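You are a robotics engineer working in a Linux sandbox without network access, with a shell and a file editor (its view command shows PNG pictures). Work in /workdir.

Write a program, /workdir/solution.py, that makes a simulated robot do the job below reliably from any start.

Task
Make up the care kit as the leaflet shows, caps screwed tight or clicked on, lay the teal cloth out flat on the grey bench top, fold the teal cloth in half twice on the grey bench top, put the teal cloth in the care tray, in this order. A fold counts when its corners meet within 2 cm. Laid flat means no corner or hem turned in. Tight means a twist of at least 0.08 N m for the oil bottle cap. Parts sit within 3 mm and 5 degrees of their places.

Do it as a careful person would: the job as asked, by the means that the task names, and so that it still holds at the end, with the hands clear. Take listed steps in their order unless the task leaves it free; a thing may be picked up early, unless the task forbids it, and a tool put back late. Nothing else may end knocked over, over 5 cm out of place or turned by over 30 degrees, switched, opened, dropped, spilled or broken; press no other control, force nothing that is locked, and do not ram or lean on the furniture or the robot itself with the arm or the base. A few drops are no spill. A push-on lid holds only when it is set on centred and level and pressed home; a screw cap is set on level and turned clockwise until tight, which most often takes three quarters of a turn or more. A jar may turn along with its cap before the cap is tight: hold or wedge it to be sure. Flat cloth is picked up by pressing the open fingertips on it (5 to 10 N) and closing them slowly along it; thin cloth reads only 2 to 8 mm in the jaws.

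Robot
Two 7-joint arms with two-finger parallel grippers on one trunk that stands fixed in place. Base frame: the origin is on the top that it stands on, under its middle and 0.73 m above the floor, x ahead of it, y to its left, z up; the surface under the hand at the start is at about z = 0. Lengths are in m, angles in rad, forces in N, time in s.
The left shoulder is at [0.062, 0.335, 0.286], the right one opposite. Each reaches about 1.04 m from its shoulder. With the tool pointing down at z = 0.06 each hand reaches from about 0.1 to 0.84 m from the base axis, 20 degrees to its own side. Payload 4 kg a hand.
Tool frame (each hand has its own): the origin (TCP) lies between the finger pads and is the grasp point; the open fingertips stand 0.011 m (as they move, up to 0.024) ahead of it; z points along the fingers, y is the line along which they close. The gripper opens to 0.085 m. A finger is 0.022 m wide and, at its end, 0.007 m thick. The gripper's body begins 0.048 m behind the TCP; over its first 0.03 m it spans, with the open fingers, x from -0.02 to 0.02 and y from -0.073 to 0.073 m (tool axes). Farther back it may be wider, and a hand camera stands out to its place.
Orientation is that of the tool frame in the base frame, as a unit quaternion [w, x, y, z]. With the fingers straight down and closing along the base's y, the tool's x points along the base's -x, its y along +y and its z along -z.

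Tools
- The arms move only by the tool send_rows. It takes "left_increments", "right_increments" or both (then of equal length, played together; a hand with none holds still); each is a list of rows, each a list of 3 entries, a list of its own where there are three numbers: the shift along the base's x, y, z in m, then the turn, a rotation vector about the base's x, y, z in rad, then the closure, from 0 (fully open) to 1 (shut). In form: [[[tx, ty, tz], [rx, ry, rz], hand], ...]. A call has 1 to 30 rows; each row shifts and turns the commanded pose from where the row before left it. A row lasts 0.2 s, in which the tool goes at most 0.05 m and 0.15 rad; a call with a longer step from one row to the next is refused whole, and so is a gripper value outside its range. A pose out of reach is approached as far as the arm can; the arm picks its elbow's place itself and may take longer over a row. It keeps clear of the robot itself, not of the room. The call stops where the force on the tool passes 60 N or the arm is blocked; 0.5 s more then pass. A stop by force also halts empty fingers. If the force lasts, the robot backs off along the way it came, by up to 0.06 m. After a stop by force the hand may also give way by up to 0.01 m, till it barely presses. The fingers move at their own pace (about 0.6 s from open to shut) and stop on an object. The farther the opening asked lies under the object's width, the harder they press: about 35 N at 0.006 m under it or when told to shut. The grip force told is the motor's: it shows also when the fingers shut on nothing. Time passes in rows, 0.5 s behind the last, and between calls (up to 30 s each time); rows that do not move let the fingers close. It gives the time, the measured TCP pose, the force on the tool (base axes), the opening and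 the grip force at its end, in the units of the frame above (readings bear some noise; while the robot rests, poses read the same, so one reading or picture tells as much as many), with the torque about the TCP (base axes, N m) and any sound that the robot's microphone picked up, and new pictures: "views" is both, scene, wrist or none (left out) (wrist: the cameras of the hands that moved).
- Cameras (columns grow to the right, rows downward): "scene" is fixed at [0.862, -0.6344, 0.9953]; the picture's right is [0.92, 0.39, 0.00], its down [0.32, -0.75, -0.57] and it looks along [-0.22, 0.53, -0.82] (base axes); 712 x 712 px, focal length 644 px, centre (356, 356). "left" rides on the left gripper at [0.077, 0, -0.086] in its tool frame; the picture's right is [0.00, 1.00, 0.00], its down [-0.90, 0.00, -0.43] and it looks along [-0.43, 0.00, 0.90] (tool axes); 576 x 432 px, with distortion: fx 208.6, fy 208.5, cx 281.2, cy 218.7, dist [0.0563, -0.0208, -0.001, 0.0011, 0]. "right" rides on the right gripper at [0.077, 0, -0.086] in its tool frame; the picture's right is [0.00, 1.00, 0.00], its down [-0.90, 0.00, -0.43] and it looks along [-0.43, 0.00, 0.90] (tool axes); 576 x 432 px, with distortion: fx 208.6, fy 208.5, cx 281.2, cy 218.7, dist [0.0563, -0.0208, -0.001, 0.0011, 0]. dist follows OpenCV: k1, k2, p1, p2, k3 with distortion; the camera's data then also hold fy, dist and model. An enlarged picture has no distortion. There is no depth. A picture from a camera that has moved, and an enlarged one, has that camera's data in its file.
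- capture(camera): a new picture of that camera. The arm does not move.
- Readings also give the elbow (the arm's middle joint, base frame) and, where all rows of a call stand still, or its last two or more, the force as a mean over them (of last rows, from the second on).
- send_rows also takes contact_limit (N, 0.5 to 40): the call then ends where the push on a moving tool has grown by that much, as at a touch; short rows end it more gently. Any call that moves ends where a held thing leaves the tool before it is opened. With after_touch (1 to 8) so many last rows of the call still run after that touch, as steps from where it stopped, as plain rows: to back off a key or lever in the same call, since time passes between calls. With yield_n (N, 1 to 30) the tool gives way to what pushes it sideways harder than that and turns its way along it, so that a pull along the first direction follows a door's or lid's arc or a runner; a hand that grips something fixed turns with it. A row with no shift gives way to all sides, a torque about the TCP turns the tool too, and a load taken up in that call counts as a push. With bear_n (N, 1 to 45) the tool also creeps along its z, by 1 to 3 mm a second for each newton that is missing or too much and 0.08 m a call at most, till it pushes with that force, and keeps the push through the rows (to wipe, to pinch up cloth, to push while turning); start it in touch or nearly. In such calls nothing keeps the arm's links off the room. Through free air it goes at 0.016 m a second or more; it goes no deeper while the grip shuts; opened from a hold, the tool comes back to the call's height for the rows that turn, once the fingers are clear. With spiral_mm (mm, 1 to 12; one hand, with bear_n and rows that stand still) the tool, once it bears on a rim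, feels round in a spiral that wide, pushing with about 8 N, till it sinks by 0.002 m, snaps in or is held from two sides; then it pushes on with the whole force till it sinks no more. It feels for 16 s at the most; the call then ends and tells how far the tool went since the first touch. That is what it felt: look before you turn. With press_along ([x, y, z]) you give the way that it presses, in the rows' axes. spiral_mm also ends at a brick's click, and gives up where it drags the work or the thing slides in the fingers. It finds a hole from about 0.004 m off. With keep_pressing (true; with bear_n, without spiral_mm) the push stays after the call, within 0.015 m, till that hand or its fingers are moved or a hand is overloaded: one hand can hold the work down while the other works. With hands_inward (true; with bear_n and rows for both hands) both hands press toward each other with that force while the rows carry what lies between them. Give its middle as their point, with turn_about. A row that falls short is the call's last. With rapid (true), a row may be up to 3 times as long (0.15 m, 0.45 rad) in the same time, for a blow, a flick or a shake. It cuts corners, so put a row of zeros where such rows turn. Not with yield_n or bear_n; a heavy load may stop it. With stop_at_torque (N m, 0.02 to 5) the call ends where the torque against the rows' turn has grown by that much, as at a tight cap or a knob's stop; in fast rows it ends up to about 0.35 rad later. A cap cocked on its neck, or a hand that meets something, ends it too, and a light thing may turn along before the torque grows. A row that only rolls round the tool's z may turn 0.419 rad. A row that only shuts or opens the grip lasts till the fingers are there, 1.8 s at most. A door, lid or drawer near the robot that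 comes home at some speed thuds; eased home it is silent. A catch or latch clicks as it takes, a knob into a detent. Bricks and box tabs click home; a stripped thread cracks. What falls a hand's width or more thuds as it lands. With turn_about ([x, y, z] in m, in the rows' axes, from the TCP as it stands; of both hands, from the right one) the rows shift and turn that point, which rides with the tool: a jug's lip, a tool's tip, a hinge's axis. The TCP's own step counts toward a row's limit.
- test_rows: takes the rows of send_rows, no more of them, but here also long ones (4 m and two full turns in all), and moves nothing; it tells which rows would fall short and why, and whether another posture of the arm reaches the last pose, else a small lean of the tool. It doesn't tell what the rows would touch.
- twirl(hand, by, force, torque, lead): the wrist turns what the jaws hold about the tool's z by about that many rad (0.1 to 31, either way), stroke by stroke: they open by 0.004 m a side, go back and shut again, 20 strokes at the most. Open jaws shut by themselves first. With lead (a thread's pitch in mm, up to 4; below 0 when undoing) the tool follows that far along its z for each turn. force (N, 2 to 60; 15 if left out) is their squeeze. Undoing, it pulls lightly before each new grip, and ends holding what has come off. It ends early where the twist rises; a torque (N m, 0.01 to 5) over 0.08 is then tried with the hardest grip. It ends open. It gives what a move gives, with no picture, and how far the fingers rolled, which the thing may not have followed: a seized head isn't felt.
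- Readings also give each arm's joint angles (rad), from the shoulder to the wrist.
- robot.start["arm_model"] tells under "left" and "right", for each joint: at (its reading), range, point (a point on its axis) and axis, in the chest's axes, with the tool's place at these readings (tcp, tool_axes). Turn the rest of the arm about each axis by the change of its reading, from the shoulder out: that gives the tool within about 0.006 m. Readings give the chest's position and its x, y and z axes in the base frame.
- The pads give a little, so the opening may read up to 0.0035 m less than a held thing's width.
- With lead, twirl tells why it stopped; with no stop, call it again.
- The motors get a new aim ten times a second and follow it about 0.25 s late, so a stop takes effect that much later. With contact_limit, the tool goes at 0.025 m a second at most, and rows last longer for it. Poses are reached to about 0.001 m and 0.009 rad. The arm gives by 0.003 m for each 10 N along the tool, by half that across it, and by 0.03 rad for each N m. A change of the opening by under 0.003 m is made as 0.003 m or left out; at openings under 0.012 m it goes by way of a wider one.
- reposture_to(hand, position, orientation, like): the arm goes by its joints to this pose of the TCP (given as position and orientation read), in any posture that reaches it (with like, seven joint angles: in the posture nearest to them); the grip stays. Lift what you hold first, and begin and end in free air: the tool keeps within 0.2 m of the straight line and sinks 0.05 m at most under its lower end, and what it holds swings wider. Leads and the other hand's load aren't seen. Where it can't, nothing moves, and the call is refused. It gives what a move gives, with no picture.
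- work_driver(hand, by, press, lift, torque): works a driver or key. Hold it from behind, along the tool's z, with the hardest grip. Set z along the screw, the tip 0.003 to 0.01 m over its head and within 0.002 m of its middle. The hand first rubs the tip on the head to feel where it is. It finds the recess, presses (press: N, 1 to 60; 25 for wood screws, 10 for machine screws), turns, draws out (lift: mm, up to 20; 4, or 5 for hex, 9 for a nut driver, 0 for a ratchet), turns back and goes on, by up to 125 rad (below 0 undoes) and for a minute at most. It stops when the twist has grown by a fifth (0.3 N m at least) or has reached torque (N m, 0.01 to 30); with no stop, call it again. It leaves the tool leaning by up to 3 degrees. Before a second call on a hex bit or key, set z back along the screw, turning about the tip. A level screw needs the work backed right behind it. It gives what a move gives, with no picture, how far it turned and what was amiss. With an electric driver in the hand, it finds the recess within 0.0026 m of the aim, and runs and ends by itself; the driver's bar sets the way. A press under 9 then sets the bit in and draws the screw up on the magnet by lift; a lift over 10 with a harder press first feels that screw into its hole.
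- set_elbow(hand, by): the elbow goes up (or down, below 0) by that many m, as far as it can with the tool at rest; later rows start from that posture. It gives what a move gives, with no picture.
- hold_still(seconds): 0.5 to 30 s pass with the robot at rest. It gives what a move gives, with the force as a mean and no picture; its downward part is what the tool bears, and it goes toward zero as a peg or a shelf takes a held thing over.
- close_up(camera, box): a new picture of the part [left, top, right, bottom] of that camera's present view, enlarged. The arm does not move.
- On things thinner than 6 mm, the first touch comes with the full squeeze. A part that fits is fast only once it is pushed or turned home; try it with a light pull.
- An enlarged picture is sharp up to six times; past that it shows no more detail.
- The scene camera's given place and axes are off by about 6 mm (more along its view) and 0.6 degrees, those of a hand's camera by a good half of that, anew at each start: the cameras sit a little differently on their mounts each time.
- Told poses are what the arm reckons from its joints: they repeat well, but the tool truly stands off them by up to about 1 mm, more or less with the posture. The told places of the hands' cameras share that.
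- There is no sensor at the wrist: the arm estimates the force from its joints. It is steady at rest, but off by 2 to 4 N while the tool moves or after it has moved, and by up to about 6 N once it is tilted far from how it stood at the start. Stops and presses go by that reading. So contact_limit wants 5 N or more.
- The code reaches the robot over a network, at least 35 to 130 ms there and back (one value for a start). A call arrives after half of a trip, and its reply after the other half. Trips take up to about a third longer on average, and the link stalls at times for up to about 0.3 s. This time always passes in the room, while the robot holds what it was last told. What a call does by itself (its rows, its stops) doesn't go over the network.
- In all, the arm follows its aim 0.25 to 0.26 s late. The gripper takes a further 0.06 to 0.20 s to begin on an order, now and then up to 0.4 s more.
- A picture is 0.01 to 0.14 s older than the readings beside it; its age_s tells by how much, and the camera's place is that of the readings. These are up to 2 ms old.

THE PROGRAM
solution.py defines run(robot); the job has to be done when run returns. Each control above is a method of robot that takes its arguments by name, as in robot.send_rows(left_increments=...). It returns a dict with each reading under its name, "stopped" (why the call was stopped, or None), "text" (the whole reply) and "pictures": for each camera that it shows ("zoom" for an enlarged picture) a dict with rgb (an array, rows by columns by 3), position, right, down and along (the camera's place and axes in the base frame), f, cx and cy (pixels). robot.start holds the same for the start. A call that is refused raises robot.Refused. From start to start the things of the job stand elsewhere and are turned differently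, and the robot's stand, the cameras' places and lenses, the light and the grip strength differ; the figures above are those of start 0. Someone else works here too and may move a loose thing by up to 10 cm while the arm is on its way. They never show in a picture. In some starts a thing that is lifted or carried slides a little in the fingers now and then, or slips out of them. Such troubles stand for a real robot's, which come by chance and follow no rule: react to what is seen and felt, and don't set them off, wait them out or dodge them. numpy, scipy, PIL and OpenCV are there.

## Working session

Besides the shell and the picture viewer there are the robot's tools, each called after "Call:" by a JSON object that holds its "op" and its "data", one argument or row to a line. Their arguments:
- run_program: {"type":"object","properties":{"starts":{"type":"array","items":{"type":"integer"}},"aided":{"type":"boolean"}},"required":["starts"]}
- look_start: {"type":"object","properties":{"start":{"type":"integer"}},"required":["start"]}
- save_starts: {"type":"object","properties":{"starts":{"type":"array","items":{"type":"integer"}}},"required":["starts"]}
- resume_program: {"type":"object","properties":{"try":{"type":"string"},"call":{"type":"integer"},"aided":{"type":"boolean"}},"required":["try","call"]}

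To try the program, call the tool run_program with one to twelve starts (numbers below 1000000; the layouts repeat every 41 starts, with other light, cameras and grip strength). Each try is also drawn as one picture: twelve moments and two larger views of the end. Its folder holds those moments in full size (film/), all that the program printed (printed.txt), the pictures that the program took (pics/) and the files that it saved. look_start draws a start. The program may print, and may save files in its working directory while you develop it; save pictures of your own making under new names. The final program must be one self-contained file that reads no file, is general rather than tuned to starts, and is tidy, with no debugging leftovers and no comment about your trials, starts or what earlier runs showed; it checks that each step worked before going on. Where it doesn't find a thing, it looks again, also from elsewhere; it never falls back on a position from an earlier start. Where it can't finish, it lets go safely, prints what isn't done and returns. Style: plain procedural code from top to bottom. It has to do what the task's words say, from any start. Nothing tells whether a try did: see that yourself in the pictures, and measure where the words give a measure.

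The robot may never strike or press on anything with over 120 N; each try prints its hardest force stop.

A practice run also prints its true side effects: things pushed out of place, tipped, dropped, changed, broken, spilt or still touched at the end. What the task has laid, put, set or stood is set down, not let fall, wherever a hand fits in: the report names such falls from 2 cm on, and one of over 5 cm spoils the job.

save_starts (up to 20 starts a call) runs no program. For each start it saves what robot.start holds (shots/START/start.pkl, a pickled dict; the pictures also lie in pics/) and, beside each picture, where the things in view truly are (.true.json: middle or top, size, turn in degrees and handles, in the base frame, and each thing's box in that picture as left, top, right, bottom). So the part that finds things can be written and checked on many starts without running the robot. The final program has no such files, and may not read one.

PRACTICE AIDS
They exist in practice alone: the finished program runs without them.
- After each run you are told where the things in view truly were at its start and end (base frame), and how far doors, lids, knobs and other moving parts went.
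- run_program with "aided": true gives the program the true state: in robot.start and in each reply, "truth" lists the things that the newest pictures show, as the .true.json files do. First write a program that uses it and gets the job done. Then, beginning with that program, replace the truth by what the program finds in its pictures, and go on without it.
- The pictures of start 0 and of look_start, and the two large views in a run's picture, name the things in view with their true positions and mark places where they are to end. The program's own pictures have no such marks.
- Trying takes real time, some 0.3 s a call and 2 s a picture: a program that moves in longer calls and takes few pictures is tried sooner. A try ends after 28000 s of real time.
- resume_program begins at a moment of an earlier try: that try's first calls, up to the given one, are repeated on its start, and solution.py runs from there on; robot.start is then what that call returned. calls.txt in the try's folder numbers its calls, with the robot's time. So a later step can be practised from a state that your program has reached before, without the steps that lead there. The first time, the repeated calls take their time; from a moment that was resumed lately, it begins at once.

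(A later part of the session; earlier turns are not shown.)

```bash
cd /workdir && cat src/c_cloth.py
```

```text
# ---------------------------------------------------------------- seeing the cloth

CLOTH = 0.293
EDGE = 0.739
BOTH_SIDES = dict(left=(0.065, 0.122), right=(0.065, -0.122))


def free_middle():
    """The middle of the bench between the leaflet, the front edge and the tray."""
    c, R = S["tray"]
    return vec(0.548, min(-0.03, (c + np.vstack(TRAY_PIECES) @ R.T)[:, 1].min() - 0.19), 0)


def outline(v, centre, z):
    """The cloth's outline, counterclockwise with a point every millimetre."""
    mask, _ = plan_view(v, centre, 0.45, z, image=tinted(v, "cloth"))
    mask = cv2.morphologyEx((mask > 0.5).astype(np.uint8), cv2.MORPH_CLOSE, np.ones((5, 5), np.uint8))
    contours, _ = cv2.findContours(mask, cv2.RETR_EXTERNAL, cv2.CHAIN_APPROX_NONE)
    if not contours or max(map(cv2.contourArea, contours)) < 3000:
        return None
    P = (max(contours, key=cv2.contourArea)[:, 0, ::-1] + 0.5) * 0.001 - 0.45 + centre[:2]
    P = ndimage.gaussian_filter1d(P if spread(P) > 0 else P[::-1], 1.2, axis=0, mode="wrap")
    way = np.r_[0, np.cumsum(np.linalg.norm(np.roll(P, -1, 0) - P, axis=1))]
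    steps = np.arange(0, way[-1], 0.001)
    S["dbg"] = v
    return np.column_stack([np.interp(steps, way[:-1], P[:, 0]), np.interp(steps, way[:-1], P[:, 1]), 0 * steps])


def spread(P):
    """The share of the open cloth's area that an outline encloses."""
    return float(np.sum(P[:, 0] * np.roll(P[:, 1], -1) - P[:, 1] * np.roll(P[:, 0], -1))) / 2 / CLOTH ** 2


def part_hands():
    """Takes each hand to its own side, one at a time; by the joints where the straight way is barred."""
    for h in HANDS:
        high = at(S[h]["p"], max(S[h]["p"][2], 0.2))
        go(h, high, leaned(h, high, S[h]["R"]))
    for h in ("right", "left", "right"):
        if not done(go(h, vec(0.45, 0.45 * SIDE_OF[h], 0.33), down(-np.pi))):
            by_joints(h)


def look_at_cloth(centre=None, z=0.003):
    """The outline from above; looks again from elsewhere while the cloth is not wholly in view."""
    centre = free_middle() if centre is None else centre
    for shift in (0.25, -0.15, 0.4, 0):
        R = down(-np.pi, -0.11)
        p = hand_for_eye("left", vec(min(centre[0] + 0.025, 0.59), centre[1], 0.43), R)
        legs = ({h: (at(S[h]["p"], max(S[h]["p"][2], 0.2)),) for h in HANDS},
                {"left": (p, leaned("left", p, R, span=0.7), OPEN), "right": (vec(0.42, -0.45, 0.28), down(-np.pi), OPEN)})
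        if not done(move(*legs)):
            part_hands()
            move(legs[1])
        v = snap("left", centre, 0.29, 0.0)
        P = outline(v, centre, z)
        if P is not None and in_picture(v, project(v, P), 6).all():
            return P
        centre = free_middle() + shift * EY if P is None else P.mean(0)
    raise Failed("the cloth was not found")


def turning(P, reach):
    before, after = P - np.roll(P, reach, 0), np.roll(P, -reach, 0) - P
    return np.arctan2(np.cross(before, after)[:, 2], (before * after).sum(1))


def vertices(P):
    turn = turning(P, 10) + turning(P, 22)
    return np.flatnonzero((turn == ndimage.maximum_filter1d(turn, 31, mode="wrap")) & (turn > 1.1))


def inward(P, i):
    return unit(unit(P[i - 40] - P[i]) + unit(P[(i + 40) % len(P)] - P[i]))


def four_sides(P):
    """Fits four straight sides to an outline. Gives their corners, counterclockwise, and how far it strays from them."""
    u = heading(np.radians(cv2.minAreaRect((P[:, :2] * 1000).astype(np.float32))[2]))
    w = np.cross(EZ, u)
    ends = [int(np.argmax(P @ d)) for d in (u + w, w - u, -u - w, u - w)]
    normals, offsets = [], []
    for i, j in zip(ends, ends[1:] + ends[:1]):
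        side = P[(i + np.arange((j - i) % len(P) + 2)) % len(P), :2]
        dx, dy, x, y = cv2.fitLine((1000 * side).astype(np.float32), cv2.DIST_L1, 0, 0.01, 0.01)[:, 0]
        normal = vec(dy, -dx) * np.sign(vec(dx, dy) @ (side[-1] - side[0]))
        normals.append(normal)
        offsets.append(normal @ vec(x, y) / 1000)
    normals, offsets = np.array(normals), np.array(offsets)
    K = np.array([at(np.linalg.lstsq(normals[[k - 1, k]], offsets[[k - 1, k]], rcond=None)[0], 0) for k in range(4)])
    return K, float(abs((P[:, :2] @ normals.T - offsets).max(1)).max())


def sides_of(K):
    return np.linalg.norm(np.roll(K, -1, 0) - K, axis=1)


def lies_flat(P, slack):
    """Whether the outline has the open cloth's sides and corners, but for so much."""
    K, stray = four_sides(P)
    cut = np.linalg.norm(P[:, None] - K, axis=2).min(0)
    trace("FLAT", slack, spread(P), sides_of(K), cut, stray)
    return sides_of(K).min() > CLOTH - 0.004 - slack and cut.max() < 0.75 * slack and stray < 0.005 + 0.5 * slack


def hems(P, trailing):
    """Scored pairs of the outline's vertices, the likeliest ends of a hem first: sharp, square, a hem apart and trailing."""
    found, corners = [], vertices(P)
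    sharp, skew = np.minimum(turning(P, 8), 1.4), abs(turning(P, 20) - 1.5)
    behind = ((P @ trailing).max() - P @ trailing) / np.ptp(P @ trailing)
    for i, j in itertools.permutations(corners, 2):
        run = (i + np.arange((j - i) % len(P) + 1)) % len(P)
        if 0.13 < norm(P[j] - P[i]) < CLOTH + 0.015 and len(run) < 420:
            bulge = np.ptp(P[run] @ np.cross(EZ, unit(P[j] - P[i])))
            passed = sum(max(0, sharp[k] - 0.8) for k in corners if k in run[1:-1])
            score = 1.9 * sharp[[i, j]].min() - 0.8 * skew[[i, j]].sum() - 1.4 * behind[[i, j]].min() - 17 * bulge
            found.append((score - 0.01 * abs(len(run) - 1000 * CLOTH) - 0.4 * passed, i, j))
    return [hem for hem in sorted(found, reverse=True) if hem[0] > -1.5]


def well_on(P, p, step, closing, bite):
    """Steps on from p till both fingertips stand on the cloth; gives that place and the line to close along."""
    contour = (1000 * P[:, :2]).astype(np.float32)

    def depth(q):
        fingers = [1000 * (q + side * closing * (bite / 2 + 0.0035))[:2] for side in (-1, 1)]
        return min(7, *(cv2.pointPolygonTest(contour, tuple(finger), True) for finger in fingers))
    return max((p + t * step for t in np.arange(0, 0.055, 0.001)), key=depth), closing


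# ---------------------------------------------------------------- handling the cloth

def tips(h):
    return S[h]["p"] + reach_of_tips(S[h]["gap"]) * S[h]["R"][:, 2]


def holds(h):
    return 0.0006 < S[h]["gap"] < 0.02


def yaw_range(h, p):
    """The yaws that the last wrist joint allows at p, with some room."""
    middle = bearing(p - shoulder(h)) - np.pi * SIDE_OF[h]
    return middle - 2.72, middle + 2.72


def tips_at(h, p, yaw, gap=0.0, lean=0 * EZ, level=True):
    """The pose with the fingertips at p, leaned as asked and as the reach needs; level keeps the fingers at one height."""
    R = rot(lean) @ down(np.clip(yaw, *yaw_range(h, p)))
    R = leaned(h, p + 0.02 * EZ, R, R[:, 1] if level else None, 0.675)
    return p + EZ * 0.011 * abs(R[2, 0]) - reach_of_tips(gap) * R[:, 2], R, gap


def easy_yaw(h, p, closing, turn=0.0, later=None, outward=0 * EZ):
    """Of the two yaws that close the fingers along a line, the one that suits the wrist now and after a turn."""
    def cost(yaw):
        over = [abs(a - np.clip(a, *yaw_range(h, q))) for a, q in ((yaw, p), (yaw + turn, p if later is None else later))]
        return 2 * over[0] + over[1] + heading(yaw) @ outward
    return min(bearing(closing) + np.pi * np.arange(-3.5, 4), key=cost)


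def making_way(h, out, yaw, splay=0.0):
    """A lean round the closing line that splays a hand from its fellow, and takes the nearer one out of the other arm's way."""
    across = heading(yaw + np.pi / 2)
    return across * ((np.cross(EZ, out) * splay - 0.3 * SIDE_OF[h] * EX * min(out[0], 0) ** 2) @ across)


def fits(poses):
    """Whether hands in these poses are over the bench, in reach and clear of the things and of each other."""
    points = [p + 0.005 * EZ + hand_points(gap) @ R.T for p, R, gap in poses.values()]
    if len(points) == 2 and np.linalg.norm(points[0][:, None] - points[1], axis=2).min() < 0.02:
        return False
    if max(hand[:12, 0].max() for hand in points) > EDGE:
        return False
    return room(np.vstack(points), ["bench"]) > 0.006 and all(arm_span(h, p, R) < 0.695 for h, (p, R, _) in poses.items())


def arms_apart(poses):
    """How far, seen from above, either wrist keeps from the other arm."""
    wrists = {h: p - 0.31 * R[:, 2] for h, (p, R, _) in poses.items()}
    return min(np.linalg.norm((np.linspace(shoulder(h), wrists[h], 40) - wrists[other])[:, :2], axis=1).min()
               for h, other in (HANDS, HANDS[::-1]))


def lean_of(poses):
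    return max(np.arccos(-R[2, 2]) for _, R, _ in poses.values())


def handy(poses):
    """Whether both hands can work the cloth in these poses: about upright, and with their arms apart."""
    return lean_of(poses) < 0.45 and arms_apart(poses) > 0.095 and fits(poses)


def way_onto(poses):
    """Legs that turn the hands while they are high and well apart, and then set them down."""
    return [{h: (p + vec(0, 0.08 * SIDE_OF[h], 0.17), R, gap) for h, (p, R, gap) in poses.items()},
            {h: (p + 0.07 * EZ, R, gap) for h, (p, R, gap) in poses.items()}, poses]


def raise_elbow():
    """Keeps the left upper arm above the leaflet."""
    note(S["robot"].set_elbow(hand="left", by=0.15))


def lift_off(hands):
    move({h: (S[h]["p"] + 0.08 * EZ,) for h in hands}, {h: (S[h]["p"] + vec(0, 0.05 * SIDE_OF[h], 0.19),) for h in hands})


def unpinch(slides, gap):
    """Opens the fingers while they press and slide, so that they smooth the pleats out, and lifts off."""
    move({**{h: () for h in slides}, "rows": 2},
         {**{h: (S[h]["p"] + slide, None, gap) for h, slide in slides.items()}, "rows": round(gap / 0.008), "ease": True},
         {"rows": 1}, bear_n=5)
    lift_off(slides)


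def pinch(poses, slides, force=7):
    """Presses the open fingers on the cloth, shuts them slowly as the hands slide, and lets go unless each then holds."""
    if not done(move(*way_onto(poses))):
        return False
    bite = max(gap for _, _, gap in poses.values())
    steps = [{h: (p + slides[h] * (1 - gap / bite), None, gap) for h, (p, _, _) in poses.items()}
             for gap in (*np.linspace(bite, 0.015, round(bite / 0.006 - 1.5)), 0)]
    move({"rows": 3}, *steps, {"rows": 2}, bear_n=force)
    pressed = {h: (S[h]["p"] + 0.002 * EZ,) for h in poses}
    move({h: (S[h]["p"] + 0.014 * EZ,) for h in poses}, {"rows": 1})
    trace("GAPS", [S[h]["gap"] for h in poses], [S[h]["force"] for h in poses], bite, force)
    if all(map(holds, poses)):
        return True
    move(pressed)
    unpinch({h: -slide for h, slide in slides.items()}, bite)
    return False


def laying(way, end, length, run_up=0.056):
    """A way to lay so much hanging cloth down, and the pinches' path for it as points and speeds."""
    steps = ((length + run_up, length + 0.026, 0.12), (length - 0.03 + run_up / 2, length - 0.029, 0.24),
             (0.045 + run_up / 7, 0.042, 0.18), (0.013, 0.012, 0.14) if length < 0.2 else (-0.002, 0.026, 0.14), (0, 0, 0.05))
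    return way, [(end - back * way + z * EZ, speed) for back, z, speed in steps]


def scraping(y):
    """As laying, but the trailing hem is drawn over the bench's front edge, which turns its curled corners out."""
    steps = ((-0.089, 0.29, 0.15), (0.026, 0.29, 0.12), (0.026, 0.205, 0.12), (-0.119, 0.186, 0.2), (-0.184, 0.123, 0.2),
             (-0.219, 0.045, 0.2), (-0.326, 0.03, 0.14), (-0.324, 0.004, 0.05))
    return -EX, [(vec(EDGE + x, y, z), speed) for x, z, speed in steps]


def grip_pose(stroke, h, p, turn=0.0, gap=0.0, level=True):
    yaw = stroke["yaws"][h] + turn
    lean = making_way(h, SIDE_OF[h] * heading(stroke["line"] + turn), yaw, stroke["splay"])
    return tips_at(h, p, yaw, gap, lean + stroke["tilt"] * np.cross(EZ, rot(EZ * turn) @ stroke["closings"][h]), level)


def abreast(stroke, middle, share=1.0, speed=0.18):
    """A leg that brings the two pinches either side of middle, with a share of the stroke's turn made."""
    turn, level = share * stroke["turn"], share == 0 or middle[2] < 0.04 and stroke["presses"]
    half = heading(stroke["line"] + turn) * stroke["span"] / 2
    return {"speed": speed, **{h: grip_pose(stroke, h, middle + side * half, turn, 0.0, level) for h, side in SIDE_OF.items()}}


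def plan_stroke(holds_on, goals, bite, z=0.003, sided=False, presses=False, tilt=0.0):
    """Plans to pinch the cloth with both hands and lay it down elsewhere, the pinched edge leading.

    holds_on: choices of two grips, each a point and the line to close along, and of the side that is to lead.
    goals: choices of the way to lay it, with the path. sided: the inner fingers stay put as the outer ones close.
    presses: the fingers are to press as they open again. tilt: the outer fingers stand lower, beside the cloth.
    """
    strokes = []
    for (grips, outer), order, (way, path) in itertools.product(holds_on, (1, -1), goals):
        ends, closings = zip(*grips[::order])
        line, span = np.pi / 2 + wrap(bearing(ends[0] - ends[1]) - np.pi / 2), norm(ends[0] - ends[1])
        outer = heading(line + np.pi / 2) * np.sign(outer @ heading(line + np.pi / 2))
        turn = wrap(bearing(way) - bearing(outer))
        if max(abs(line - np.pi / 2), abs(line + turn - np.pi / 2)) > 2.05:
            continue
        stroke = dict(line=line, turn=turn, way=way, path=path, bite=bite, presses=presses, tilt=tilt,
                      splay=0.09 * (span < 0.17), closings={}, yaws={}, poses={})
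        for h, p, closing in zip(HANDS, ends, closings):
            out = SIDE_OF[h] * heading(line)
            later = path[-1][0] + rot(EZ * turn) @ out * span / 2
            stroke["closings"][h] = -closing if closing @ out < -0.3 else closing
            stroke["yaws"][h] = easy_yaw(h, p, closing, turn, later, out * (4 if stroke["splay"] else 0.1))
            stroke["poses"][h] = grip_pose(stroke, h, p + z * EZ, gap=bite)
        gathered = sum(abs(closing @ heading(line)) for closing in closings) * bite / 2
        share = sided * min(1, max(span - 0.156, 0.002) / (gathered + 1e-6))
        stroke["slides"] = {h: -share * closing * bite / 2 for h, closing in stroke["closings"].items()}
        stroke.update(start=(sum(ends) + sum(stroke["slides"].values())) / 2, gathered=gathered,
                      span=max(span - gathered, min(span, 0.157)) - 0.004)
        if handy(stroke["poses"]):
            lean, apart = lean_of(stroke["poses"]), arms_apart(stroke["poses"])
            strokes.append((abs(turn) + 3 * lean + 0.5 * abs(line + turn - np.pi / 2) + 20 * max(0, 0.15 - apart), stroke))
    for cost, stroke in sorted(strokes, key=lambda s: s[0]):
        marks = [abreast(stroke, at(p, max(p[2], 0.055))) for p, _ in (stroke["path"][1], stroke["path"][-1])]
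        if reachable(*way_onto(stroke["poses"]), abreast(stroke, at(stroke["start"], 0.15), 0), *marks):
            trace("STROKE", cost, np.degrees([stroke["line"], stroke["turn"], *stroke["yaws"].values()]).round(), stroke["span"], stroke["way"], len(stroke["path"]))
            return stroke
    if strokes:
        trace("NOSTROKE", len(strokes))
    return None


def pull_taut(stroke, limit):
    """Draws the hands slowly apart, up to a span or till the cloth is taut, and leaves it just so."""
    for _ in range(4):
        span = norm(tips("left") - tips("right"))
        if span > limit - 0.004 or not all(map(holds, HANDS)):
            break
        before = S["right"]["force"][1] - S["left"]["force"][1]
        rows = int((limit - span) / 0.004) + 1
        move({**{h: (S[h]["p"] + side * EY * (limit - span) / 2,) for h, side in SIDE_OF.items()}, "rows": rows}, contact_limit=3.5)
        if S["right"]["force"][1] - S["left"]["force"][1] > max(before + 2, 3):
            span = norm(tips("left") - tips("right")) - 0.008
            break
    trace("SPAN", stroke["span"], limit, span, S["left"]["force"], S["right"]["force"])
    stroke["span"] = span


def put_down(stroke, back):
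    """Ends a stroke that went wrong, where it began or where it was to end, with both hands empty."""
    trace("PUTDOWN", back)
    raise_elbow()
    middle = (tips("left") + tips("right")) / 2
    if back or middle[2] < 0.17 and norm((middle - stroke["start"])[:2]) < 0.015:
        legs = [abreast(stroke, at(stroke["start"], z), 0) for z in (max(middle[2], 0.15 * back), 0.012)]
    else:
        legs = [abreast(stroke, stroke["path"][-1][0] + 0.012 * EZ)]
    any(done(move(*legs)) for _ in range(3))
    move({h: (None, None, stroke["bite"]) for h in HANDS})
    lift_off(HANDS)


def lift_and_lay(stroke, limit=0.0, over=0.0):
    """Lifts what is pinched, widens it up to a limit and lays it along the stroke's path; tells whether that went through."""
    start, (first, speed), (end, _) = stroke["start"], stroke["path"][0], stroke["path"][-1]
    midway = at(end + 0.55 * (first - end), first[2] + over)
    legs = [abreast(stroke, at(start, z), 0, 0.15) for z in (0.03, min(midway[2], 0.15))]
    legs += [abreast(stroke, at(start + t * (midway - start), midway[2]), t) for t in (0.33, 0.67, 1)]
    if done(move(*legs)) and all(map(holds, HANDS)):
        if limit > stroke["span"]:
            pull_taut(stroke, limit)
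        if done(move(abreast(stroke, first, 1, speed), {"rows": 3})) and all(map(holds, HANDS)):
            trace("stage", "hang", at(first, first[2] / 2), first[2] / 2 + 0.1)
            if done(move(*[abreast(stroke, p, 1, speed) for p, speed in stroke["path"][1:]])):
                S["trailing"] = -stroke["way"]
                trace("stage", "laid", end - 0.08 * stroke["way"], 0.2)
                return True
    put_down(stroke, over > 0)
    return False


# ---------------------------------------------------------------- opening, folding and stowing the cloth

def brush_out(P):
    """Brushes each corner that is turned in outward, with shut fingers just above the cloth; gives the outline then."""
    K = four_sides(P)[0]
    cuts = np.linalg.norm(P[:, None] - K, axis=2).min(0)
    for corner, cut in zip(K[cuts > 0.01], cuts[cuts > 0.01]):
        out = unit(corner - K.mean(0))
        for h in HANDS:
            yaw = easy_yaw(h, corner, out)
            first, last = ({h: tips_at(h, corner + way * out + 0.0035 * EZ, yaw)} for way in (-2 * cut - 0.022, 0.004))
            if all(fits(poses) and lean_of(poses) < 0.3 for poses in (first, last)):
                trace("BRUSH", h, corner, cut)
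                go(*(("left", vec(0.45, 0.4, 0.33)) if h == "right" else ("right", vec(0.42, -0.45, 0.28))))
                move(*way_onto(first), {**last, "speed": 0.05})
                lift_off([h])
                break
    if cuts.max() > 0.01:
        P = look_at_cloth()
        show(P, [], "brushed")
    return P


def smooth_out(P):
    """Strokes two corners at a time flat and draws them apart, as long as a side or a diagonal is short."""
    tried = []
    for _ in range(7):
        if P[:, 0].min() < 0.368 and slide(corners_from(P, EX)[1], free_middle() + EX * CLOTH / 2, BOTH_SIDES, 0.0):
            P = look_at_cloth()
            show(P, [], "centred")
        K = four_sides(P)[0]
        C, ins = P[np.linalg.norm(P[:, None] - K, axis=2).argmin(0)], np.array([unit(K.mean(0) - corner) for corner in K])
        if not lies_flat(P, 0.036) or np.linalg.norm(C - K, axis=1).max() > 0.012:
            break
        pulls = [(CLOTH - norm(C[k] - C[k - 1]), k, k - 1) for k in range(4)]
        pulls += [((norm(K[k + 1] - K[k - 1]) - norm(K[k] - K[k + 2])) / 2, k, k + 2) for k in (0, 1)]
        for short, i, j in sorted(pulls, reverse=True):
            mark = np.r_[K[i] + K[j], abs(K[i] - K[j]), 0.3 * np.sign(np.prod((K[i] - K[j])[:2])) * (j - i == 2)]
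            if short < 0.006:
                return P
            if sum(norm(mark - other) < 0.1 for other in tried) > (short > 0.012):
                continue
            tried.append(mark)
            legs, outs = stroking(C[[i, j]], ins[[i, j]])
            trace("SMOOTH", short, i, j, bool(legs))
            if legs and done(move(*legs)):
                pull = min(short, 0.03) / 2 + 0.003 * (j - i != 2)
                move({"rows": 3}, {**{h: (S[h]["p"] + out * pull,) for h, out in outs.items()}, "speed": 0.025}, bear_n=5)
                lift_off(HANDS)
                P = look_at_cloth()
                show(P, [], "smoothed")
                break
        else:
            break
    return P


def stroking(corners, ins):
    """Legs that stroke shut fingers out to two corners, just above the cloth, and for each hand the way out from the other."""
    leftward = vec(-0.3 * np.sign(corners[:, 1].sum()), 1, 0)
    for order in sorted(([0, 1], [1, 0]), key=lambda order: -corners[order[0]] @ leftward):
        outs = {h: side * unit(np.subtract(*corners[order])) for h, side in SIDE_OF.items()}
        yaws = {h: easy_yaw(h, p, outs[h]) for h, p in zip(HANDS, corners[order])}
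        first, last = ({h: tips_at(h, p + 0.004 * EZ, yaws[h], 0.0, making_way(h, outs[h], yaws[h]))
                        for h, p in zip(HANDS, (corners + inset * ins)[order])} for inset in (0.036, 0.014))
        legs = [*way_onto(first), {**last, "speed": 0.05}]
        if outs["left"][1] > -0.45 and handy(last) and reachable(*legs):
            return legs, outs
    return None, None


def by_one_hand(P, attempt):
    """Hangs the cloth from one of the points that stick out farthest, and draws it out on the free bench."""
    points = sorted(vertices(P), key=lambda k: -norm(P[k] - P.mean(0)) + 0.3 * P[k, 1] + 0.03 * np.sin(attempt * k))
    for k, h in itertools.product([*points, *range(0, len(P), 50)], HANDS[::-1]):
        p, closing = well_on(P, P[k], inward(P, k), inward(P, k), 0.052)
        poses = {h: tips_at(h, at(p, 0.003 + 0.008 * in_compartment(p)), easy_yaw(h, p, closing), 0.052)}
        if fits(poses):
            break
    else:
        raise Failed("there is no way to take the cloth")
    show(P, [p], "one")
    if h == "right":
        go("left", vec(0.4, 0.55, 0.33))
    if pinch(poses, {h: 0 * EZ}):
        middle, yaw = free_middle() - 0.02 * EX, yaw_of(S[h]["R"])
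        yaw = easy_yaw(h, p, S[h]["R"][:, 1], outward=-9 * heading(yaw))
        first, last = (0.17, -0.24) if h == "right" else (-0.2, 0.12)
        move({h: (at(S[h]["p"], 0.25),), "speed": 0.18},
             {h: tips_at(h, middle + vec(0, first, 0.38), yaw, level=False), "speed": 0.18},
             {h: tips_at(h, middle + vec(0, last, 0.015), yaw, level=False), "speed": 0.18})
        go(h, gap=0.04)
        lift_off([h])
        S["trailing"] = -SIDE_OF[h] * EY


def by_the_ends(P, bite):
    """Grips on the far ends of a heap. One keeps well beside the corner there, so that the two flaps hang unequal."""
    few = np.arange(0, len(P), 4)
    far = np.linalg.norm(P[few, None] - P[few], axis=2)
    i, j = sorted(few[list(np.unravel_index(np.argmax(far), far.shape))], key=lambda k: P[k] @ S["trailing"])
    tip = np.argmax(turning(P, 8) * (np.linalg.norm(P - P[j], axis=1) < 0.08))
    beside = np.argmax(np.linalg.norm(P - P[i], axis=1) * (np.linalg.norm(P - P[tip], axis=1) > 0.07))
    head = well_on(P, P[i], inward(P, i), -inward(P, i), bite)
    goals = [laying(way, free_middle() + 0.098 * way + vec(0, -0.04, 0.004), 0.262, 0.046) for way in (EX, -EX)]
    for k in (beside, j) if turning(P, 8)[tip] > 0.95 else (j,):
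        along = unit(P[(k + 20) % len(P)] - P[k - 20])
        into = np.cross(EZ, along)
        for closing in (along, -into) if turning(P, 20)[k] < 0.8 else (-into, along):
            grips = [head, well_on(P, P[k] + 0.015 * into, into, closing, bite)]
            yield [(grips, side * np.cross(P[k] - P[i], EZ)) for side in (1, -1)], goals


def by_a_hem(P, bite, skip):
    """Grips on the ends of the likeliest hems, best closing along the hem and laid over the bench's edge."""
    middle, found, options = free_middle(), hems(P, S["trailing"])[:4], []
    goals = (scraping(middle[1]), 0), (laying(EX, middle + vec(0.133, 0, 0.004), 0.262), 0.4 if spread(P) > 0.7 else 0.1)
    for rank, (score, i, j) in enumerate(found):
        u = unit(P[j] - P[i])
        w = np.cross(EZ, u)
        ends = [((well_on(P, P[k] + 0.015 * w, d, -d, bite), 0), (well_on(P, P[k] + 0.015 * d, w, -w, bite), 0.25))
                for k, d in ((i, u), (j, -u))]
        for choice in itertools.product(*ends, goals):
            (a, b, goal), costs = zip(*choice)
            options.append((sum(costs) - score + 9 * (rank < skip % len(found)), [([a, b], -w)], [goal]))
    return [option[1:] for option in sorted(options, key=lambda option: option[0])]


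def open_cloth():
    """Lifts and lays the cloth by its likeliest hem till it lies flat; gives its outline then."""
    heaped, best, stale, misses = True, 0.0, 0, 0
    for attempt in range(40):
        P = look_at_cloth()
        if lies_flat(P, 0.036):
            show(P, [], "near")
            P = smooth_out(brush_out(P))
            if lies_flat(P, 0.009 + 0.0005 * max(0, attempt - 20)):
                return P
        area = spread(P)
        if not misses:
            best, stale = (area, 0) if area > best + 0.06 else (best, stale + 1)
        heaped = heaped and area < 0.45 or area < 0.25
        bite = 0.052 if heaped else 0.04 + 0.006 * min(misses, 2)
        choices = by_the_ends(P, bite) if heaped else by_a_hem(P, bite, misses // 2)
        strokes = (plan_stroke(*choice, bite, sided=True, presses=True) for choice in choices)
        stuck = stale > (1 + 2 * (best > 0.7) if area < 0.68 else 5) or misses > 3
        stroke = None if stuck else next(filter(None, strokes), None)
        if not stroke:
            by_one_hand(P, attempt)
            heaped, best, stale, misses = True, 0.0, 0, 0
            continue
        show(P, [p for p, _, _ in stroke["poses"].values()], "ends" if heaped else "hem" if stroke["way"][0] > 0 else "scr")
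        if not pinch(stroke["poses"], stroke["slides"]):
            misses += 1
            continue
        limit = CLOTH - 0.03 - 1.75 * stroke["gathered"] if area > 0.7 else 0.3
        stroke["span"] = max(min(0.155, stroke["span"]), min(stroke["span"], limit))
        if lift_and_lay(stroke, limit):
            unpinch({h: rot(EZ * stroke["turn"]) @ d * (bite / 2 + 0.006) for h, d in stroke["closings"].items()}, bite)
        heaped, misses = False, 0
    raise Failed("the cloth would not lie flat")
```

```bash
cd /workdir && cat src/bb_kit.py
```

```text
# ---------------------------------------------------------------- keeping clear

LOW = {OIL: 0.056, SOAP: 0.046, TIN: 0.0205, OIL_CAP: 0.003, SOAP_CAP: 0.004, LID: 0.0025}
BITE_OF = {OIL: 0.012, SOAP: 0.012, TIN: 0.007, OIL_CAP: 0.007, SOAP_CAP: 0.007, LID: 0.006}
BEARS_AT = {OIL: 0.006, SOAP: 0.006, TIN: 0.006, OIL_CAP: 0.0085, SOAP_CAP: 0.005, LID: 0.005}


def hand_points(gap):
    """Points on the fingers, the gripper's body, its camera and the wrist, in the tool's frame."""
    tip, half = reach_of_tips(gap), gap / 2
    fingers = [(x, s * (half + y), tip - back)
               for back, wide, thick in ((0, 0.011, 0.007), (0.012, 0.011, 0.012), (0.024, 0.011, 0.014), (0.036, 0.014, 0.024),
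                                         (0.048, 0.02, 0.034))
               for x in (-wide, 0, wide) for y in (0, thick) for s in (-1, 1)]
    body = [(x, y, z) for x in (-0.02, 0.02) for y in np.linspace(-0.073, 0.073, 9) for z in (-0.048, -0.075)]
    camera = block((55, 80, 102), (-17, 17), (-73, -110)), block((50, 78), (-48, -16, 16, 48), (-130, -170))
    wrist = rings((-80, 43), (-130, 47), (-190, 48), (-250, 48), (-320, 60))[::4]
    return np.vstack([fingers, body, *camera, wrist])


def off_box(points, c, R, low, high):
    q = (points - c) @ R
    out = np.maximum(vec(*low) - q, q - vec(*high))
    return np.linalg.norm(np.maximum(out, 0), axis=-1) + np.minimum(out.max(-1), 0)


def room(points, but=()):
    """The least distance from these points to anything that stands on the bench or beside it."""
    level = np.eye(3)
    boxes = [(0 * EZ, level, (0, 0.4, 0), (0.367, 0.77, 0.062)), (0 * EZ, level, (0, 0.42, 0), (0.345, 0.75, 0.13)),
             (vec(0.358, 0, 0), rot(-0.63 * EY), (-0.1, -0.11, 0), (0, 0.38, 0.34)),
             (0 * EZ, level, (0.69, 0.65, 0.28), (0.9, 0.9, 0.34))]
    if "board" in S and "board" not in but:
        boxes.append((*S["board"], (-0.125, -0.065, 0), (0.125, 0.065, 0.008)))
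    if "tray" not in but:
        boxes += [(*S["tray"], low / 1000, high / 1000) for low, high in (
            (vec(-99, 59, 0), vec(99, 135, 24.4)), (vec(-99, -135, 0), vec(99, 59, 6)), (vec(-99, -135, 0), vec(-93, 59, 30)),
            (vec(93, -135, 0), vec(99, 59, 30)), (vec(-99, -135, 0), vec(99, -129, 30)))]
    gaps = [off_box(points, *box).min() for box in boxes] + [points[..., 2].min() + 0.004 * ("bench" in but)]
    for name, (c, R) in S["things"].items():
        if name not in but:
            q, r = (points - c) @ R, RADIUS[name]
            if name != OIL:
                q = np.stack([np.hypot(q[..., 0], q[..., 1]), 0 * q[..., 0], q[..., 2]], -1)
            gaps.append(off_box(q, 0 * EZ, level, (-r, -r, 0), (r, r, HEIGHT[name])).min())
    return min(gaps)


def strain(h, p, R):
    """0 for a pose that is easy to reach, 1 at the edge of the reach."""
    span = arm_span(h, p, R)
    return max(0, (span - 0.66) / 0.055, (0.36 - span) / 0.07) ** 2


def travel(p, R, gap=None):
    """Takes the left hand to a pose by the lowest way that passes clear, going round things while it carries a part."""
    start, R0, load = S["left"]["aim"], S["left"]["aim_R"], S["held"]
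    points, stops = hand_points(max(S["left"]["gap"], gap or 0)), []
    if load:
        points = np.vstack([points, S["grip"][0] + np.vstack(PIECES[load])[::3] @ S["grip"][1].T])
        stops = [c + far * heading(a) for c, far in ((p, 0.08), ((start + p) / 2, 0.09)) for a in np.arange(8) * np.pi / 4]
        stops = [q for q in stops if 0.41 < q[0] < 0.68 and (in_compartment(q) or S["tray"][0][1] < q[1] < 0.66)]
    turning, ways = 0.3 * roll_along("left", [(p, R)])[1][0], []
    for z, stop, turn_at in itertools.product(np.arange(min(start[2], p[2]), 0.33, 0.012), [p] + stops, (1, 3)):
        high = max(z, p[2])
        corners = np.array([start, at(start, max(z, start[2])), at(stop, high if stop is p else z), at(stop, high), at(p, high), p])
        lengths = np.linalg.norm(np.diff(corners, axis=0), axis=1)
        lengths[turn_at] = max(lengths[turn_at], turning)
        ways.append((lengths @ (corners[1:, 2] + corners[:-1, 2]), corners[1:], [R0] * turn_at + [R] * (5 - turn_at)))
    for _, corners, axes in sorted(ways, key=lambda way: way[0]):
        legs = [{"left": (q, leaned("left", q, A) if q[2] > p[2] else A, gap), "speed": 0.18} for q, A in zip(corners, axes)]
        swept = rows_for(legs[:1] + [dict(leg, speed=0.08) for leg in legs[1:4]])["left"][len(rows_for(legs[:1])["left"]) - 1:]
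        if room(np.array([q + points @ A.T for q, A, _ in swept]), [load]) > 0.011:
            break
    trace("WAY", corners[:4])
    return done(move(*[part for leg in legs for part in (leg, {})][:-1]))


# ---------------------------------------------------------------- looking for the parts

def look_round(h, centre, stations, radius):
    """Pictures of a spot from places round it, taken in the order that suits the wrist."""
    if abs(wrap(yaw_of(S[h]["R"]) - stations[-1][3])) < abs(wrap(yaw_of(S[h]["R"]) - stations[0][3])):
        stations = stations[::-1]
    views = []
    if S[h]["p"][2] < 0.2:
        go(h, at(S[h]["p"], 0.22), down(yaw_of(S[h]["R"])) if S[h]["p"][2] > 0.12 else None)
    for x, y, z, yaw in stations:
        p = hand_for_eye(h, centre + vec(x, y, z), down(yaw))
        go(h, p, leaned(h, p, down(yaw)), None if S["held"] else OPEN)
        views.append(snap(h, centre, radius, 0.0))
    return views


def look_over_goods(shift):
    stations = ((-0.1, 0, 0.4, 0), (-0.02, 0.15, 0.4, -np.pi / 2), (0.07, 0, 0.4, -np.pi), (-0.02, -0.16, 0.4, -1.5 * np.pi))
    return look_round("left", GOODS + shift * EY, stations, 0.28)


def calibrate_left():
    """Finds the tray, and from its edges as seen from far and near the camera's true place on the hand."""
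    for shift in (0, -0.16, 0.08):
        views = look_over_goods(shift)
        set_white(views)
        if find_tray(views, np.zeros(6)):
            near = [(*(0.04 * heading(yaw))[:2], 0.22, yaw) for yaw in (-0.25 * np.pi, -0.75 * np.pi, -1.25 * np.pi)]
            views += look_round("left", S["tray"][0], near, 0.18)
            if keep_tray(*fit_tray(*S["tray"], views, S["left"]["mount"])):
                return
    raise Failed("the tray was not found")


def off_seat(name):
    """How far a part is beside its place, how far above it, and how far it leans."""
    c, R = S["things"][name]
    off = middle_of(name, c, R) - middle_of(name, *seat_of(name))
    return norm(off[:2]), off[2], np.arccos(min(R[2, 2], 1))


def is_home(name):
    beside, above, lean = off_seat(name)
    return beside < 0.003 and abs(above) < 0.002 and lean < 0.08 + 0.06 * (name in CLOSES)


def survey():
    """Finds the tray, the board and the parts anew, and looks again from elsewhere while something is missing."""
    missing = ["tray"]
    for shift in (0, 0.08, -0.16, -0.4):
        views = look_over_goods(shift)
        if "tray" in missing:
            if not find_tray(views):
                continue
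            board = rectangle(views, "board", 0.008)
            if board:
                S["board"] = board[0], rot(EZ * board[1])
            missing = [name for name in (LID, OIL_CAP, SOAP_CAP, OIL, TIN, SOAP) if name != S["held"]]
        for name in missing:
            capped = any(CLOSES.get(cap) == name and off_seat(cap)[0] < 0.015 for cap in S["things"])
            if not (capped and name in S["placed"]):
                find_part(name, views)
        missing = [name for name in missing if name not in S["things"]]
        if not missing:
            break
    trace("survey")
    if missing:
        raise Failed("not found: " + ", ".join(missing))
    S["placed"] = [name for name in S["placed"] if is_home(name)]


def follow(name):
    """Looks whether a loose part is still where it was, and takes its place anew from close by."""
    c, R = S["things"][name]
    v = snap("left", middle_of(name, c, R), 0.5 * np.hypot(HEIGHT[name], 2 * RADIUS[name]) + 0.012)
    upright = R[2, 2] > 0.9999
    loose = (0.004, 0.004, 1e-4, 1e-3, 1e-3, 0.1) if upright else (0.001, 0.001, 0.001, 0.01, 0.01, 0.02)
    c1, R1, merit = fit_part(name, c, R, [v], (0.004, 0.003, 0.002, 0.001, 0.001), loose)
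    trace("FOLLOW", name, merit, 1000 * (c1 - c), np.degrees(rotvec(R1 @ R.T)))
    S["things"][name] = c1, R1
    return merit > 0.7


# ---------------------------------------------------------------- making up the kit

def grasp_on(name, side, lean, low, short):
    """The tool's pose in a part's own frame."""
    R = down(side, lean)
    hold = low + BITE_OF[name] * np.cos(lean) + 0.011 * abs(np.sin(lean))
    bite = BITE_OF[name]
    if abs(lean) > 1:
        hold, bite = (low - 0.008 if name in (OIL, SOAP) else HEIGHT[name] / 2), 0.007
    return hold * EZ - (reach_of_tips(2 * RADIUS[name]) - bite + short) * R[:, 2], R


def tool_for(c, R):
    """The tool's pose that brings the part in the hand to the pose c, R."""
    axes = R @ S["grip"][1].T
    return c - axes @ S["grip"][0], axes


def ways_to_set(name, grasp, aside, before=()):
    """Poses for a part held in this grasp, on its seat or aside in the tray's compartment, the easiest first."""
    points, ways = grasp[0] + hand_points(2 * RADIUS[name] + 0.008) @ grasp[1].T, []
    stance = np.eye(3)
    if aside and grasp[1][2, 2] > -0.6:
        up = -unit(grasp[1][:, 2] * (1, 1, 0))
        stance = np.array([-EZ, np.cross(up, -EZ), up])
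    for yaw in np.arange(0, 2 * np.pi, np.pi / 2 if name == OIL and not aside else np.pi / 12):
        c, R = seat_of(name)[0], S["tray"][1] @ rot(EZ * yaw) @ stance
        if aside:
            c = S["tray"][0] + S["tray"][1] @ vec(0, -0.04, 0.006) - at(R[:, 2], 0) * HEIGHT[name] / 2
            c = c + EZ * RADIUS[name] * (R[2, 2] < 0.5)
        p, axes = c + R @ grasp[0], R @ grasp[1]
        clear = room(c + points @ R.T, (name, "tray", CLOSES.get(name)))
        most, turns = roll_along("left", [*before, (p, axes)])
        cost = 3 * strain("left", p + 0.035 * EZ, axes) + 300 * max(0, 0.012 - clear) + 0.06 * sum(turns) + 2 * max(0, most - 2.6)
        if aside:
            cost += 2 + (R[2, 2] < 0.5) * (5 + 3 * strain("left", c + 0.04 * (EZ + R[:, 2]), frame(-R[:, 2] - EZ, np.cross(R[:, 2], EZ))))
        elif name in CLOSES:
            cost += 0.5 * (axes[:, 1] @ S["tray"][1][:, 0]) ** 2 + 20 * max(0, 0.9 + axes[2, 2])
        else:
            cost += 0.9 * min(1, 3 * abs(np.sin(yaw) if name == OIL else wrap(yaw)))
        ways.append((cost, c, R))
    return sorted(ways, key=lambda way: way[0])


def ways_to_take(name):
    """Grasps that keep clear of all else, each with its cost and the opening to come in with."""
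    c, R = S["things"][name]
    width, ways = 2 * RADIUS[name], []
    mine = [name, CLOSES.get(name)] if off_seat(name)[0] < 0.02 else [name]
    sides = np.arange(4) * np.pi / 2 if name == OIL else bearing(np.cross(R[2], EZ)) + np.arange(24) * np.pi / 12
    lows = (LOW[name], LOW[name] - 0.02) if name in (OIL, SOAP) else (LOW[name],)
    leans = np.radians([0, 12, -12, 24, -24, 36, -36, 48, -48, 90, -90, 132, -132])
    for lean, side, low in itertools.product(leans, sides, lows):
        axes = R @ down(side, lean)
        tilt = np.arccos(min(-axes[2, 2], 1))
        if tilt > 0.96 or (low < LOW[name] and abs(lean) < 0.8):
            continue
        for short, slack in ((0, 0.02), (0, 0.009), (0.003, 0.02), (0.003, 0.009)):
            grasp = grasp_on(name, side, lean, low, short)
            p = c + R @ grasp[0]
            points = p + np.vstack([hand_points(width + slack), hand_points(width)[:60]]) @ axes.T
            clear = min(room(points, (*mine, "bench", "board")), room(points - 0.04 * axes[:, 2], mine), room(points, mine) + 0.004)
            if clear > 0.001:
                cost = min(lean ** 2 + 1.2 * abs(lean), 1.7) + 0.7 * tilt ** 2 + 0.7 * axes[2, 1] ** 2 + 150 * short + 20 * (LOW[name] - low)
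                cost += 3 * strain("left", p - 0.06 * axes[:, 2], axes) + 500 * max(0, 0.006 - clear) + 20 * max(0, 0.02 - clear)
                ways.append((cost + 20 * (0.02 - slack), grasp, width + slack))
            if clear > 0.005:
                break
    return sorted(ways, key=lambda way: way[0])


def plan_grasp(name):
    """The grasp and opening that suit both taking a part and setting it down; and whether it has to go aside first."""
    c, R = S["things"][name]
    plans = []
    for cost, grasp, gap in ways_to_take(name):
        if len(plans) > 8 and cost > min(plan[0] for plan in plans):
            break
        pose = c + R @ grasp[0], R @ grasp[1]
        for aside in (False, True) if grasp[1][2, 2] < -0.6 else (True,):
            futile = aside and in_compartment(c) and abs(R[2, 2] - (grasp[1][2, 2] < -0.6)) < 0.05
            plans.append((cost + 4 * futile + ways_to_set(name, grasp, aside, [pose])[0][0], grasp, gap, aside, pose))
    for cost, grasp, gap, aside, (p, axes) in sorted(plans, key=lambda plan: plan[0])[:8]:
        if reachable({"left": (p - 0.06 * axes[:, 2], axes)}, {"left": (p,)}):
            trace("PLAN", name, cost, np.degrees(np.arccos(-grasp[1][2, 2])), gap, aside, axes[:, 2], np.degrees(yaw_of(axes)))
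            return grasp, gap, aside
    raise Failed("there is no way to take the " + name)


def holding(name):
    return abs(S["left"]["gap"] - 2 * RADIUS[name] + 0.002) < 0.005


def let_go(name, by=0.075):
    """Opens the left hand a little and draws it back along its fingers."""
    go("left", gap=2 * RADIUS[name] + 0.01)
    go("left", S["left"]["p"] - by * S["left"]["R"][:, 2], speed=0.15)
    S["held"] = None


def take(name, grasp, gap):
    depth = ((np.vstack(PIECES[name]) - grasp[0]) @ -grasp[1][:, 2]).max()
    for back in (depth + 0.085, depth + 0.04, 0):
        c, R = S["things"][name]
        axes = R @ grasp[1]
        p = c + R @ grasp[0] - back * axes[:, 2]
        if back > depth + 0.05:
            arrived = travel(p, leaned("left", p, axes), gap)
        else:
            arrived = done(go("left", p, axes, speed=0.15 if back else 0.1))
        if not arrived or (back and not follow(name)):
            go("left", S["left"]["p"] - 0.05 * S["left"]["R"][:, 2])
            return False
    go("left", gap=0.0)
    trace("GRIP", name, S["left"]["gap"], S["left"]["force"])
    if not holding(name):
        let_go(name)
        return False
    p, axes = S["left"]["p"], S["left"]["R"]
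    own = frame(axes.T @ R[:, 2] * (1, 0, 1), grasp[1][1])
    height = (p - c) @ R[:, 2]
    S["grip"] = axes.T @ (c + R[:, 2] * height - p) * (1, 0, 1) - own[:, 2] * height, own
    S["held"] = name
    del S["things"][name]
    return True


def in_hand():
    return S["left"]["p"] + S["left"]["R"] @ S["grip"][0], S["left"]["R"] @ S["grip"][1]


def check_grip(name):
    """Looks how the part sits in the fingers; only a clear slide is let change more than its sideways place."""
    c, R = in_hand()
    v = snap("left", middle_of(name, c, R), 0.5 * np.hypot(HEIGHT[name], 2 * RADIUS[name]) + 0.012)
    across = abs(R.T @ S["left"]["R"][:, 1]) * (1, 1, 0)
    fine = (0.003, 0.002, 0.001, 0.0007)
    near = fit_part(name, c, R, [v], (0.004, *fine), (0.003, 0.003, 0.0003, 1e-5, 1e-5, 0.005))
    loose = (*(0.008 - 0.006 * across), *(0.005 + 0.15 * across))
    free = max((fit_part(name, c - drop * EZ, R, [v], (0.006, 0.004, *fine), loose) for drop in (0, 0.006, 0.012)), key=lambda t: t[2])
    shift = norm(middle_of(name, *free[:2]) - middle_of(name, *near[:2]))
    tilt = HEIGHT[name] * norm(free[1][:, 2] - R[:, 2])
    slid = free[2] > near[2] + 0.2 and max(shift, tilt) > 0.003
    trace("INHAND", name, near[2], 1000 * (near[0] - c), free[2], 1000 * (free[0] - c), np.degrees(rotvec(free[1] @ R.T)), slid)
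    c, R, _ = free if slid else near
    trace("img", "hand", drawn(v, name, c, R))
    S["grip"] = S["left"]["R"].T @ (c - S["left"]["p"]), S["left"]["R"].T @ R


def steer(c, R):
    """Brings the part in the hand to a pose, making up for what the arm falls short by."""
    p, axes = tool_for(c, R)
    left = S["left"]
    go("left", left["aim"] + p - left["p"], axes @ left["R"].T @ left["aim_R"], speed=0.1)


def best_way(name, aside):
    return ways_to_set(name, (-S["grip"][1].T @ S["grip"][0], S["grip"][1].T), aside)[0][1:]


def set_aside(name):
    """Sets the part in the hand down in the tray's compartment, from where it can be taken anew."""
    c, R = best_way(name, True)
    if travel(*tool_for(c + 0.035 * EZ, R)):
        go("left", S["left"]["aim"] - 0.045 * EZ, contact_limit=6)
    S["things"][name] = in_hand()
    let_go(name)


def push_down(force, rows=8, **options):
    """Pushes straight down with a force for a while, and eases off again."""
    move({"left": (), "rows": rows}, bear_n=force, press_along=[0, 0, -1], **options)
    go("left", S["left"]["p"] + EZ * 0.00025 * max(S["left"]["force"][2], 0))
    resync("left")


def clicked():
    return "snap" in S["heard"] or "click" in S["heard"]


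def set_in(name):
    """Carries the part in the hand to its place and lowers it till it bears; tells whether it went in."""
    own = S["tray"][1].T @ best_way(name, False)[1]
    depth = SUNK.get(name, RIM - 0.006)

    def above(height):
        return seat_of(name)[0] + EZ * (depth + height), S["tray"][1] @ own

    def went_in():
        trace("DEPTH", name, 1000 * (in_hand()[0] - seat_of(name)[0]))
        return in_hand()[0][2] - seat_of(name)[0][2] < BEARS_AT[name] or clicked()

    if not travel(*tool_for(*above(0.018))) or not holding(name):
        return False
    check_grip(name)
    S["things"][name] = in_hand()
    v = snap("left", at(seat_of(name)[0], RIM), 0.11, 0.0)
    old=S["tray"][0]
    seen = keep_tray(*fit(tray_edges, *S["tray"], [v], (0.004, 0.003, 0.002, 0.001, 0.0007), (0.005, 0.005, 0.0003, 1e-4, 1e-4, 0.03)))
    trace("MOVED", 1000*(S["tray"][0]-old))
    del S["things"][name]
    if not seen:
        survey()
        return False
    for height in (0.005, 0.003):
        steer(*above(height))
    trace("AIM", 1000 * (in_hand()[0] - above(height)[0]), np.degrees(rotvec(in_hand()[1] @ above(0)[1].T)))
    S["heard"] = ""
    go("left", S["left"]["aim"] - EZ * (depth + 0.006), contact_limit=8)
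    if holding(name) and not went_in():
        push_down(10, 2, spiral_mm=2.5)
    if holding(name) and not went_in():
        go("left", S["left"]["p"] + 0.02 * EZ, speed=0.1)
        return False
    return holding(name)


def press_home(name):
    """Presses a cap that sits on its container home with the shut fingertips."""
    top = seat_of(name)[0] + EZ * (HEIGHT[name] + reach_of_tips(0))
    if not travel(top + 0.015 * EZ, down(yaw_of(S["left"]["R"])), 0.0):
        return False
    S["heard"] = ""
    go("left", top - 0.004 * EZ, contact_limit=6)
    for force in (20, 36):
        if not clicked():
            push_down(force)
    height = S["left"]["p"][2] - top[2]
    trace("PRESS", name, clicked(), 1000 * height)
    go("left", S["left"]["p"] + 0.04 * EZ)
    return clicked() or height < 0.001


def screw_tight():
    """Takes the oil bottle's cap from straight above and turns it till the twist rises."""
    cap = middle_of(OIL_CAP, *S["things"][OIL_CAP])
    p = cap + EZ * (grasp_on(OIL_CAP, 0, 0, LOW[OIL_CAP], 0)[0][2] - HEIGHT[OIL_CAP] / 2)
    R, gap = down(yaw_of(S["left"]["R"])), 2 * RADIUS[OIL_CAP] + 0.01
    if norm(S["left"]["p"] - p) > 0.03 and not travel(p + 0.04 * EZ, R, gap):
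        return False
    go("left", p, R, gap, speed=0.1)
    to_go = 2 * np.pi * off_seat(OIL_CAP)[1] / 0.003
    for by in (float(np.clip(to_go, 1.5, 11.5)), 1.5, 1.5, 1.5, 1.5, 1.5):
        reply = note(S["robot"].twirl(hand="left", by=by, force=20, torque=0.13, lead=3))
        resync("left")
        S["left"]["grip"] = closure(S["left"]["gap"])
        trace("TWIRL", reply["fingers rolled"], reply["stopped"], S["left"]["p"])
        if reply["stopped"]:
            break
    let_go(OIL_CAP)
    return "twist" in (reply["stopped"] or "")


def put_in_place(name):
    """One go at a part; tells whether it felt as it should."""
    beside, above, lean = off_seat(name)
    if name in CLOSES and beside < 0.003 and above < BEARS_AT[name] and lean < 0.14:
        return screw_tight() if name == OIL_CAP else press_home(name)
    grasp, gap, aside = plan_grasp(name)
    if not take(name, grasp, gap):
        return False
    if aside or not any(holding(name) and set_in(name) for _ in range(3)):
        set_aside(name) if holding(name) else let_go(name)
        return False
    S["things"][name] = in_hand()
    if name == OIL_CAP:
        S["things"][name] = at(seat_of(name)[0], min(in_hand()[0][2], seat_of(name)[0][2] + 0.006)), seat_of(name)[1]
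        go("left", gap=2 * RADIUS[name] + 0.01)
        return screw_tight()
    if name in CLOSES and not clicked():
        push_down(17)
    let_go(name)
    return name not in CLOSES or clicked() or press_home(name)


def by_joints(h):
    """Takes an arm by its joints to an easy posture on its own side."""
    x, y, z, w = Rotation.from_matrix(down(-np.pi)).as_quat()
    try:
        note(S["robot"].reposture_to(hand=h, position=[0.5, 0.42 * SIDE_OF[h], 0.33], orientation=[w, x, y, z],
                                     like=[0.4, 0.4, 0.5, 1.5, -0.2, 1.3, 0.3]))
    except S["robot"].Refused as refusal:
        trace("REFUSED", str(refusal))
    resync(h)


def ready_arms():
    move({h: (at(S[h]["p"], 0.33), None, OPEN) for h in HANDS}, {"right": (vec(0.45, -0.22, 0.33), down(-np.pi / 2))})
    if abs(S["left"]["q"][0] - 0.5) > 0.8 or S["left"]["q"][6] > 0:
        by_joints("left")


def make_kit():
    """Stands the containers in their pockets and closes them; each part counts once it is both felt and seen home."""
    calibrate_left()
    for _ in range(24):
        survey()
        todo = [name for name in (TIN, OIL, SOAP, OIL_CAP, SOAP_CAP, LID) if name not in S["placed"]]
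        if not todo:
            return
        if put_in_place(todo[0]):
            S["placed"].append(todo[0])
    raise Failed("not in place: " + ", ".join(todo))
```

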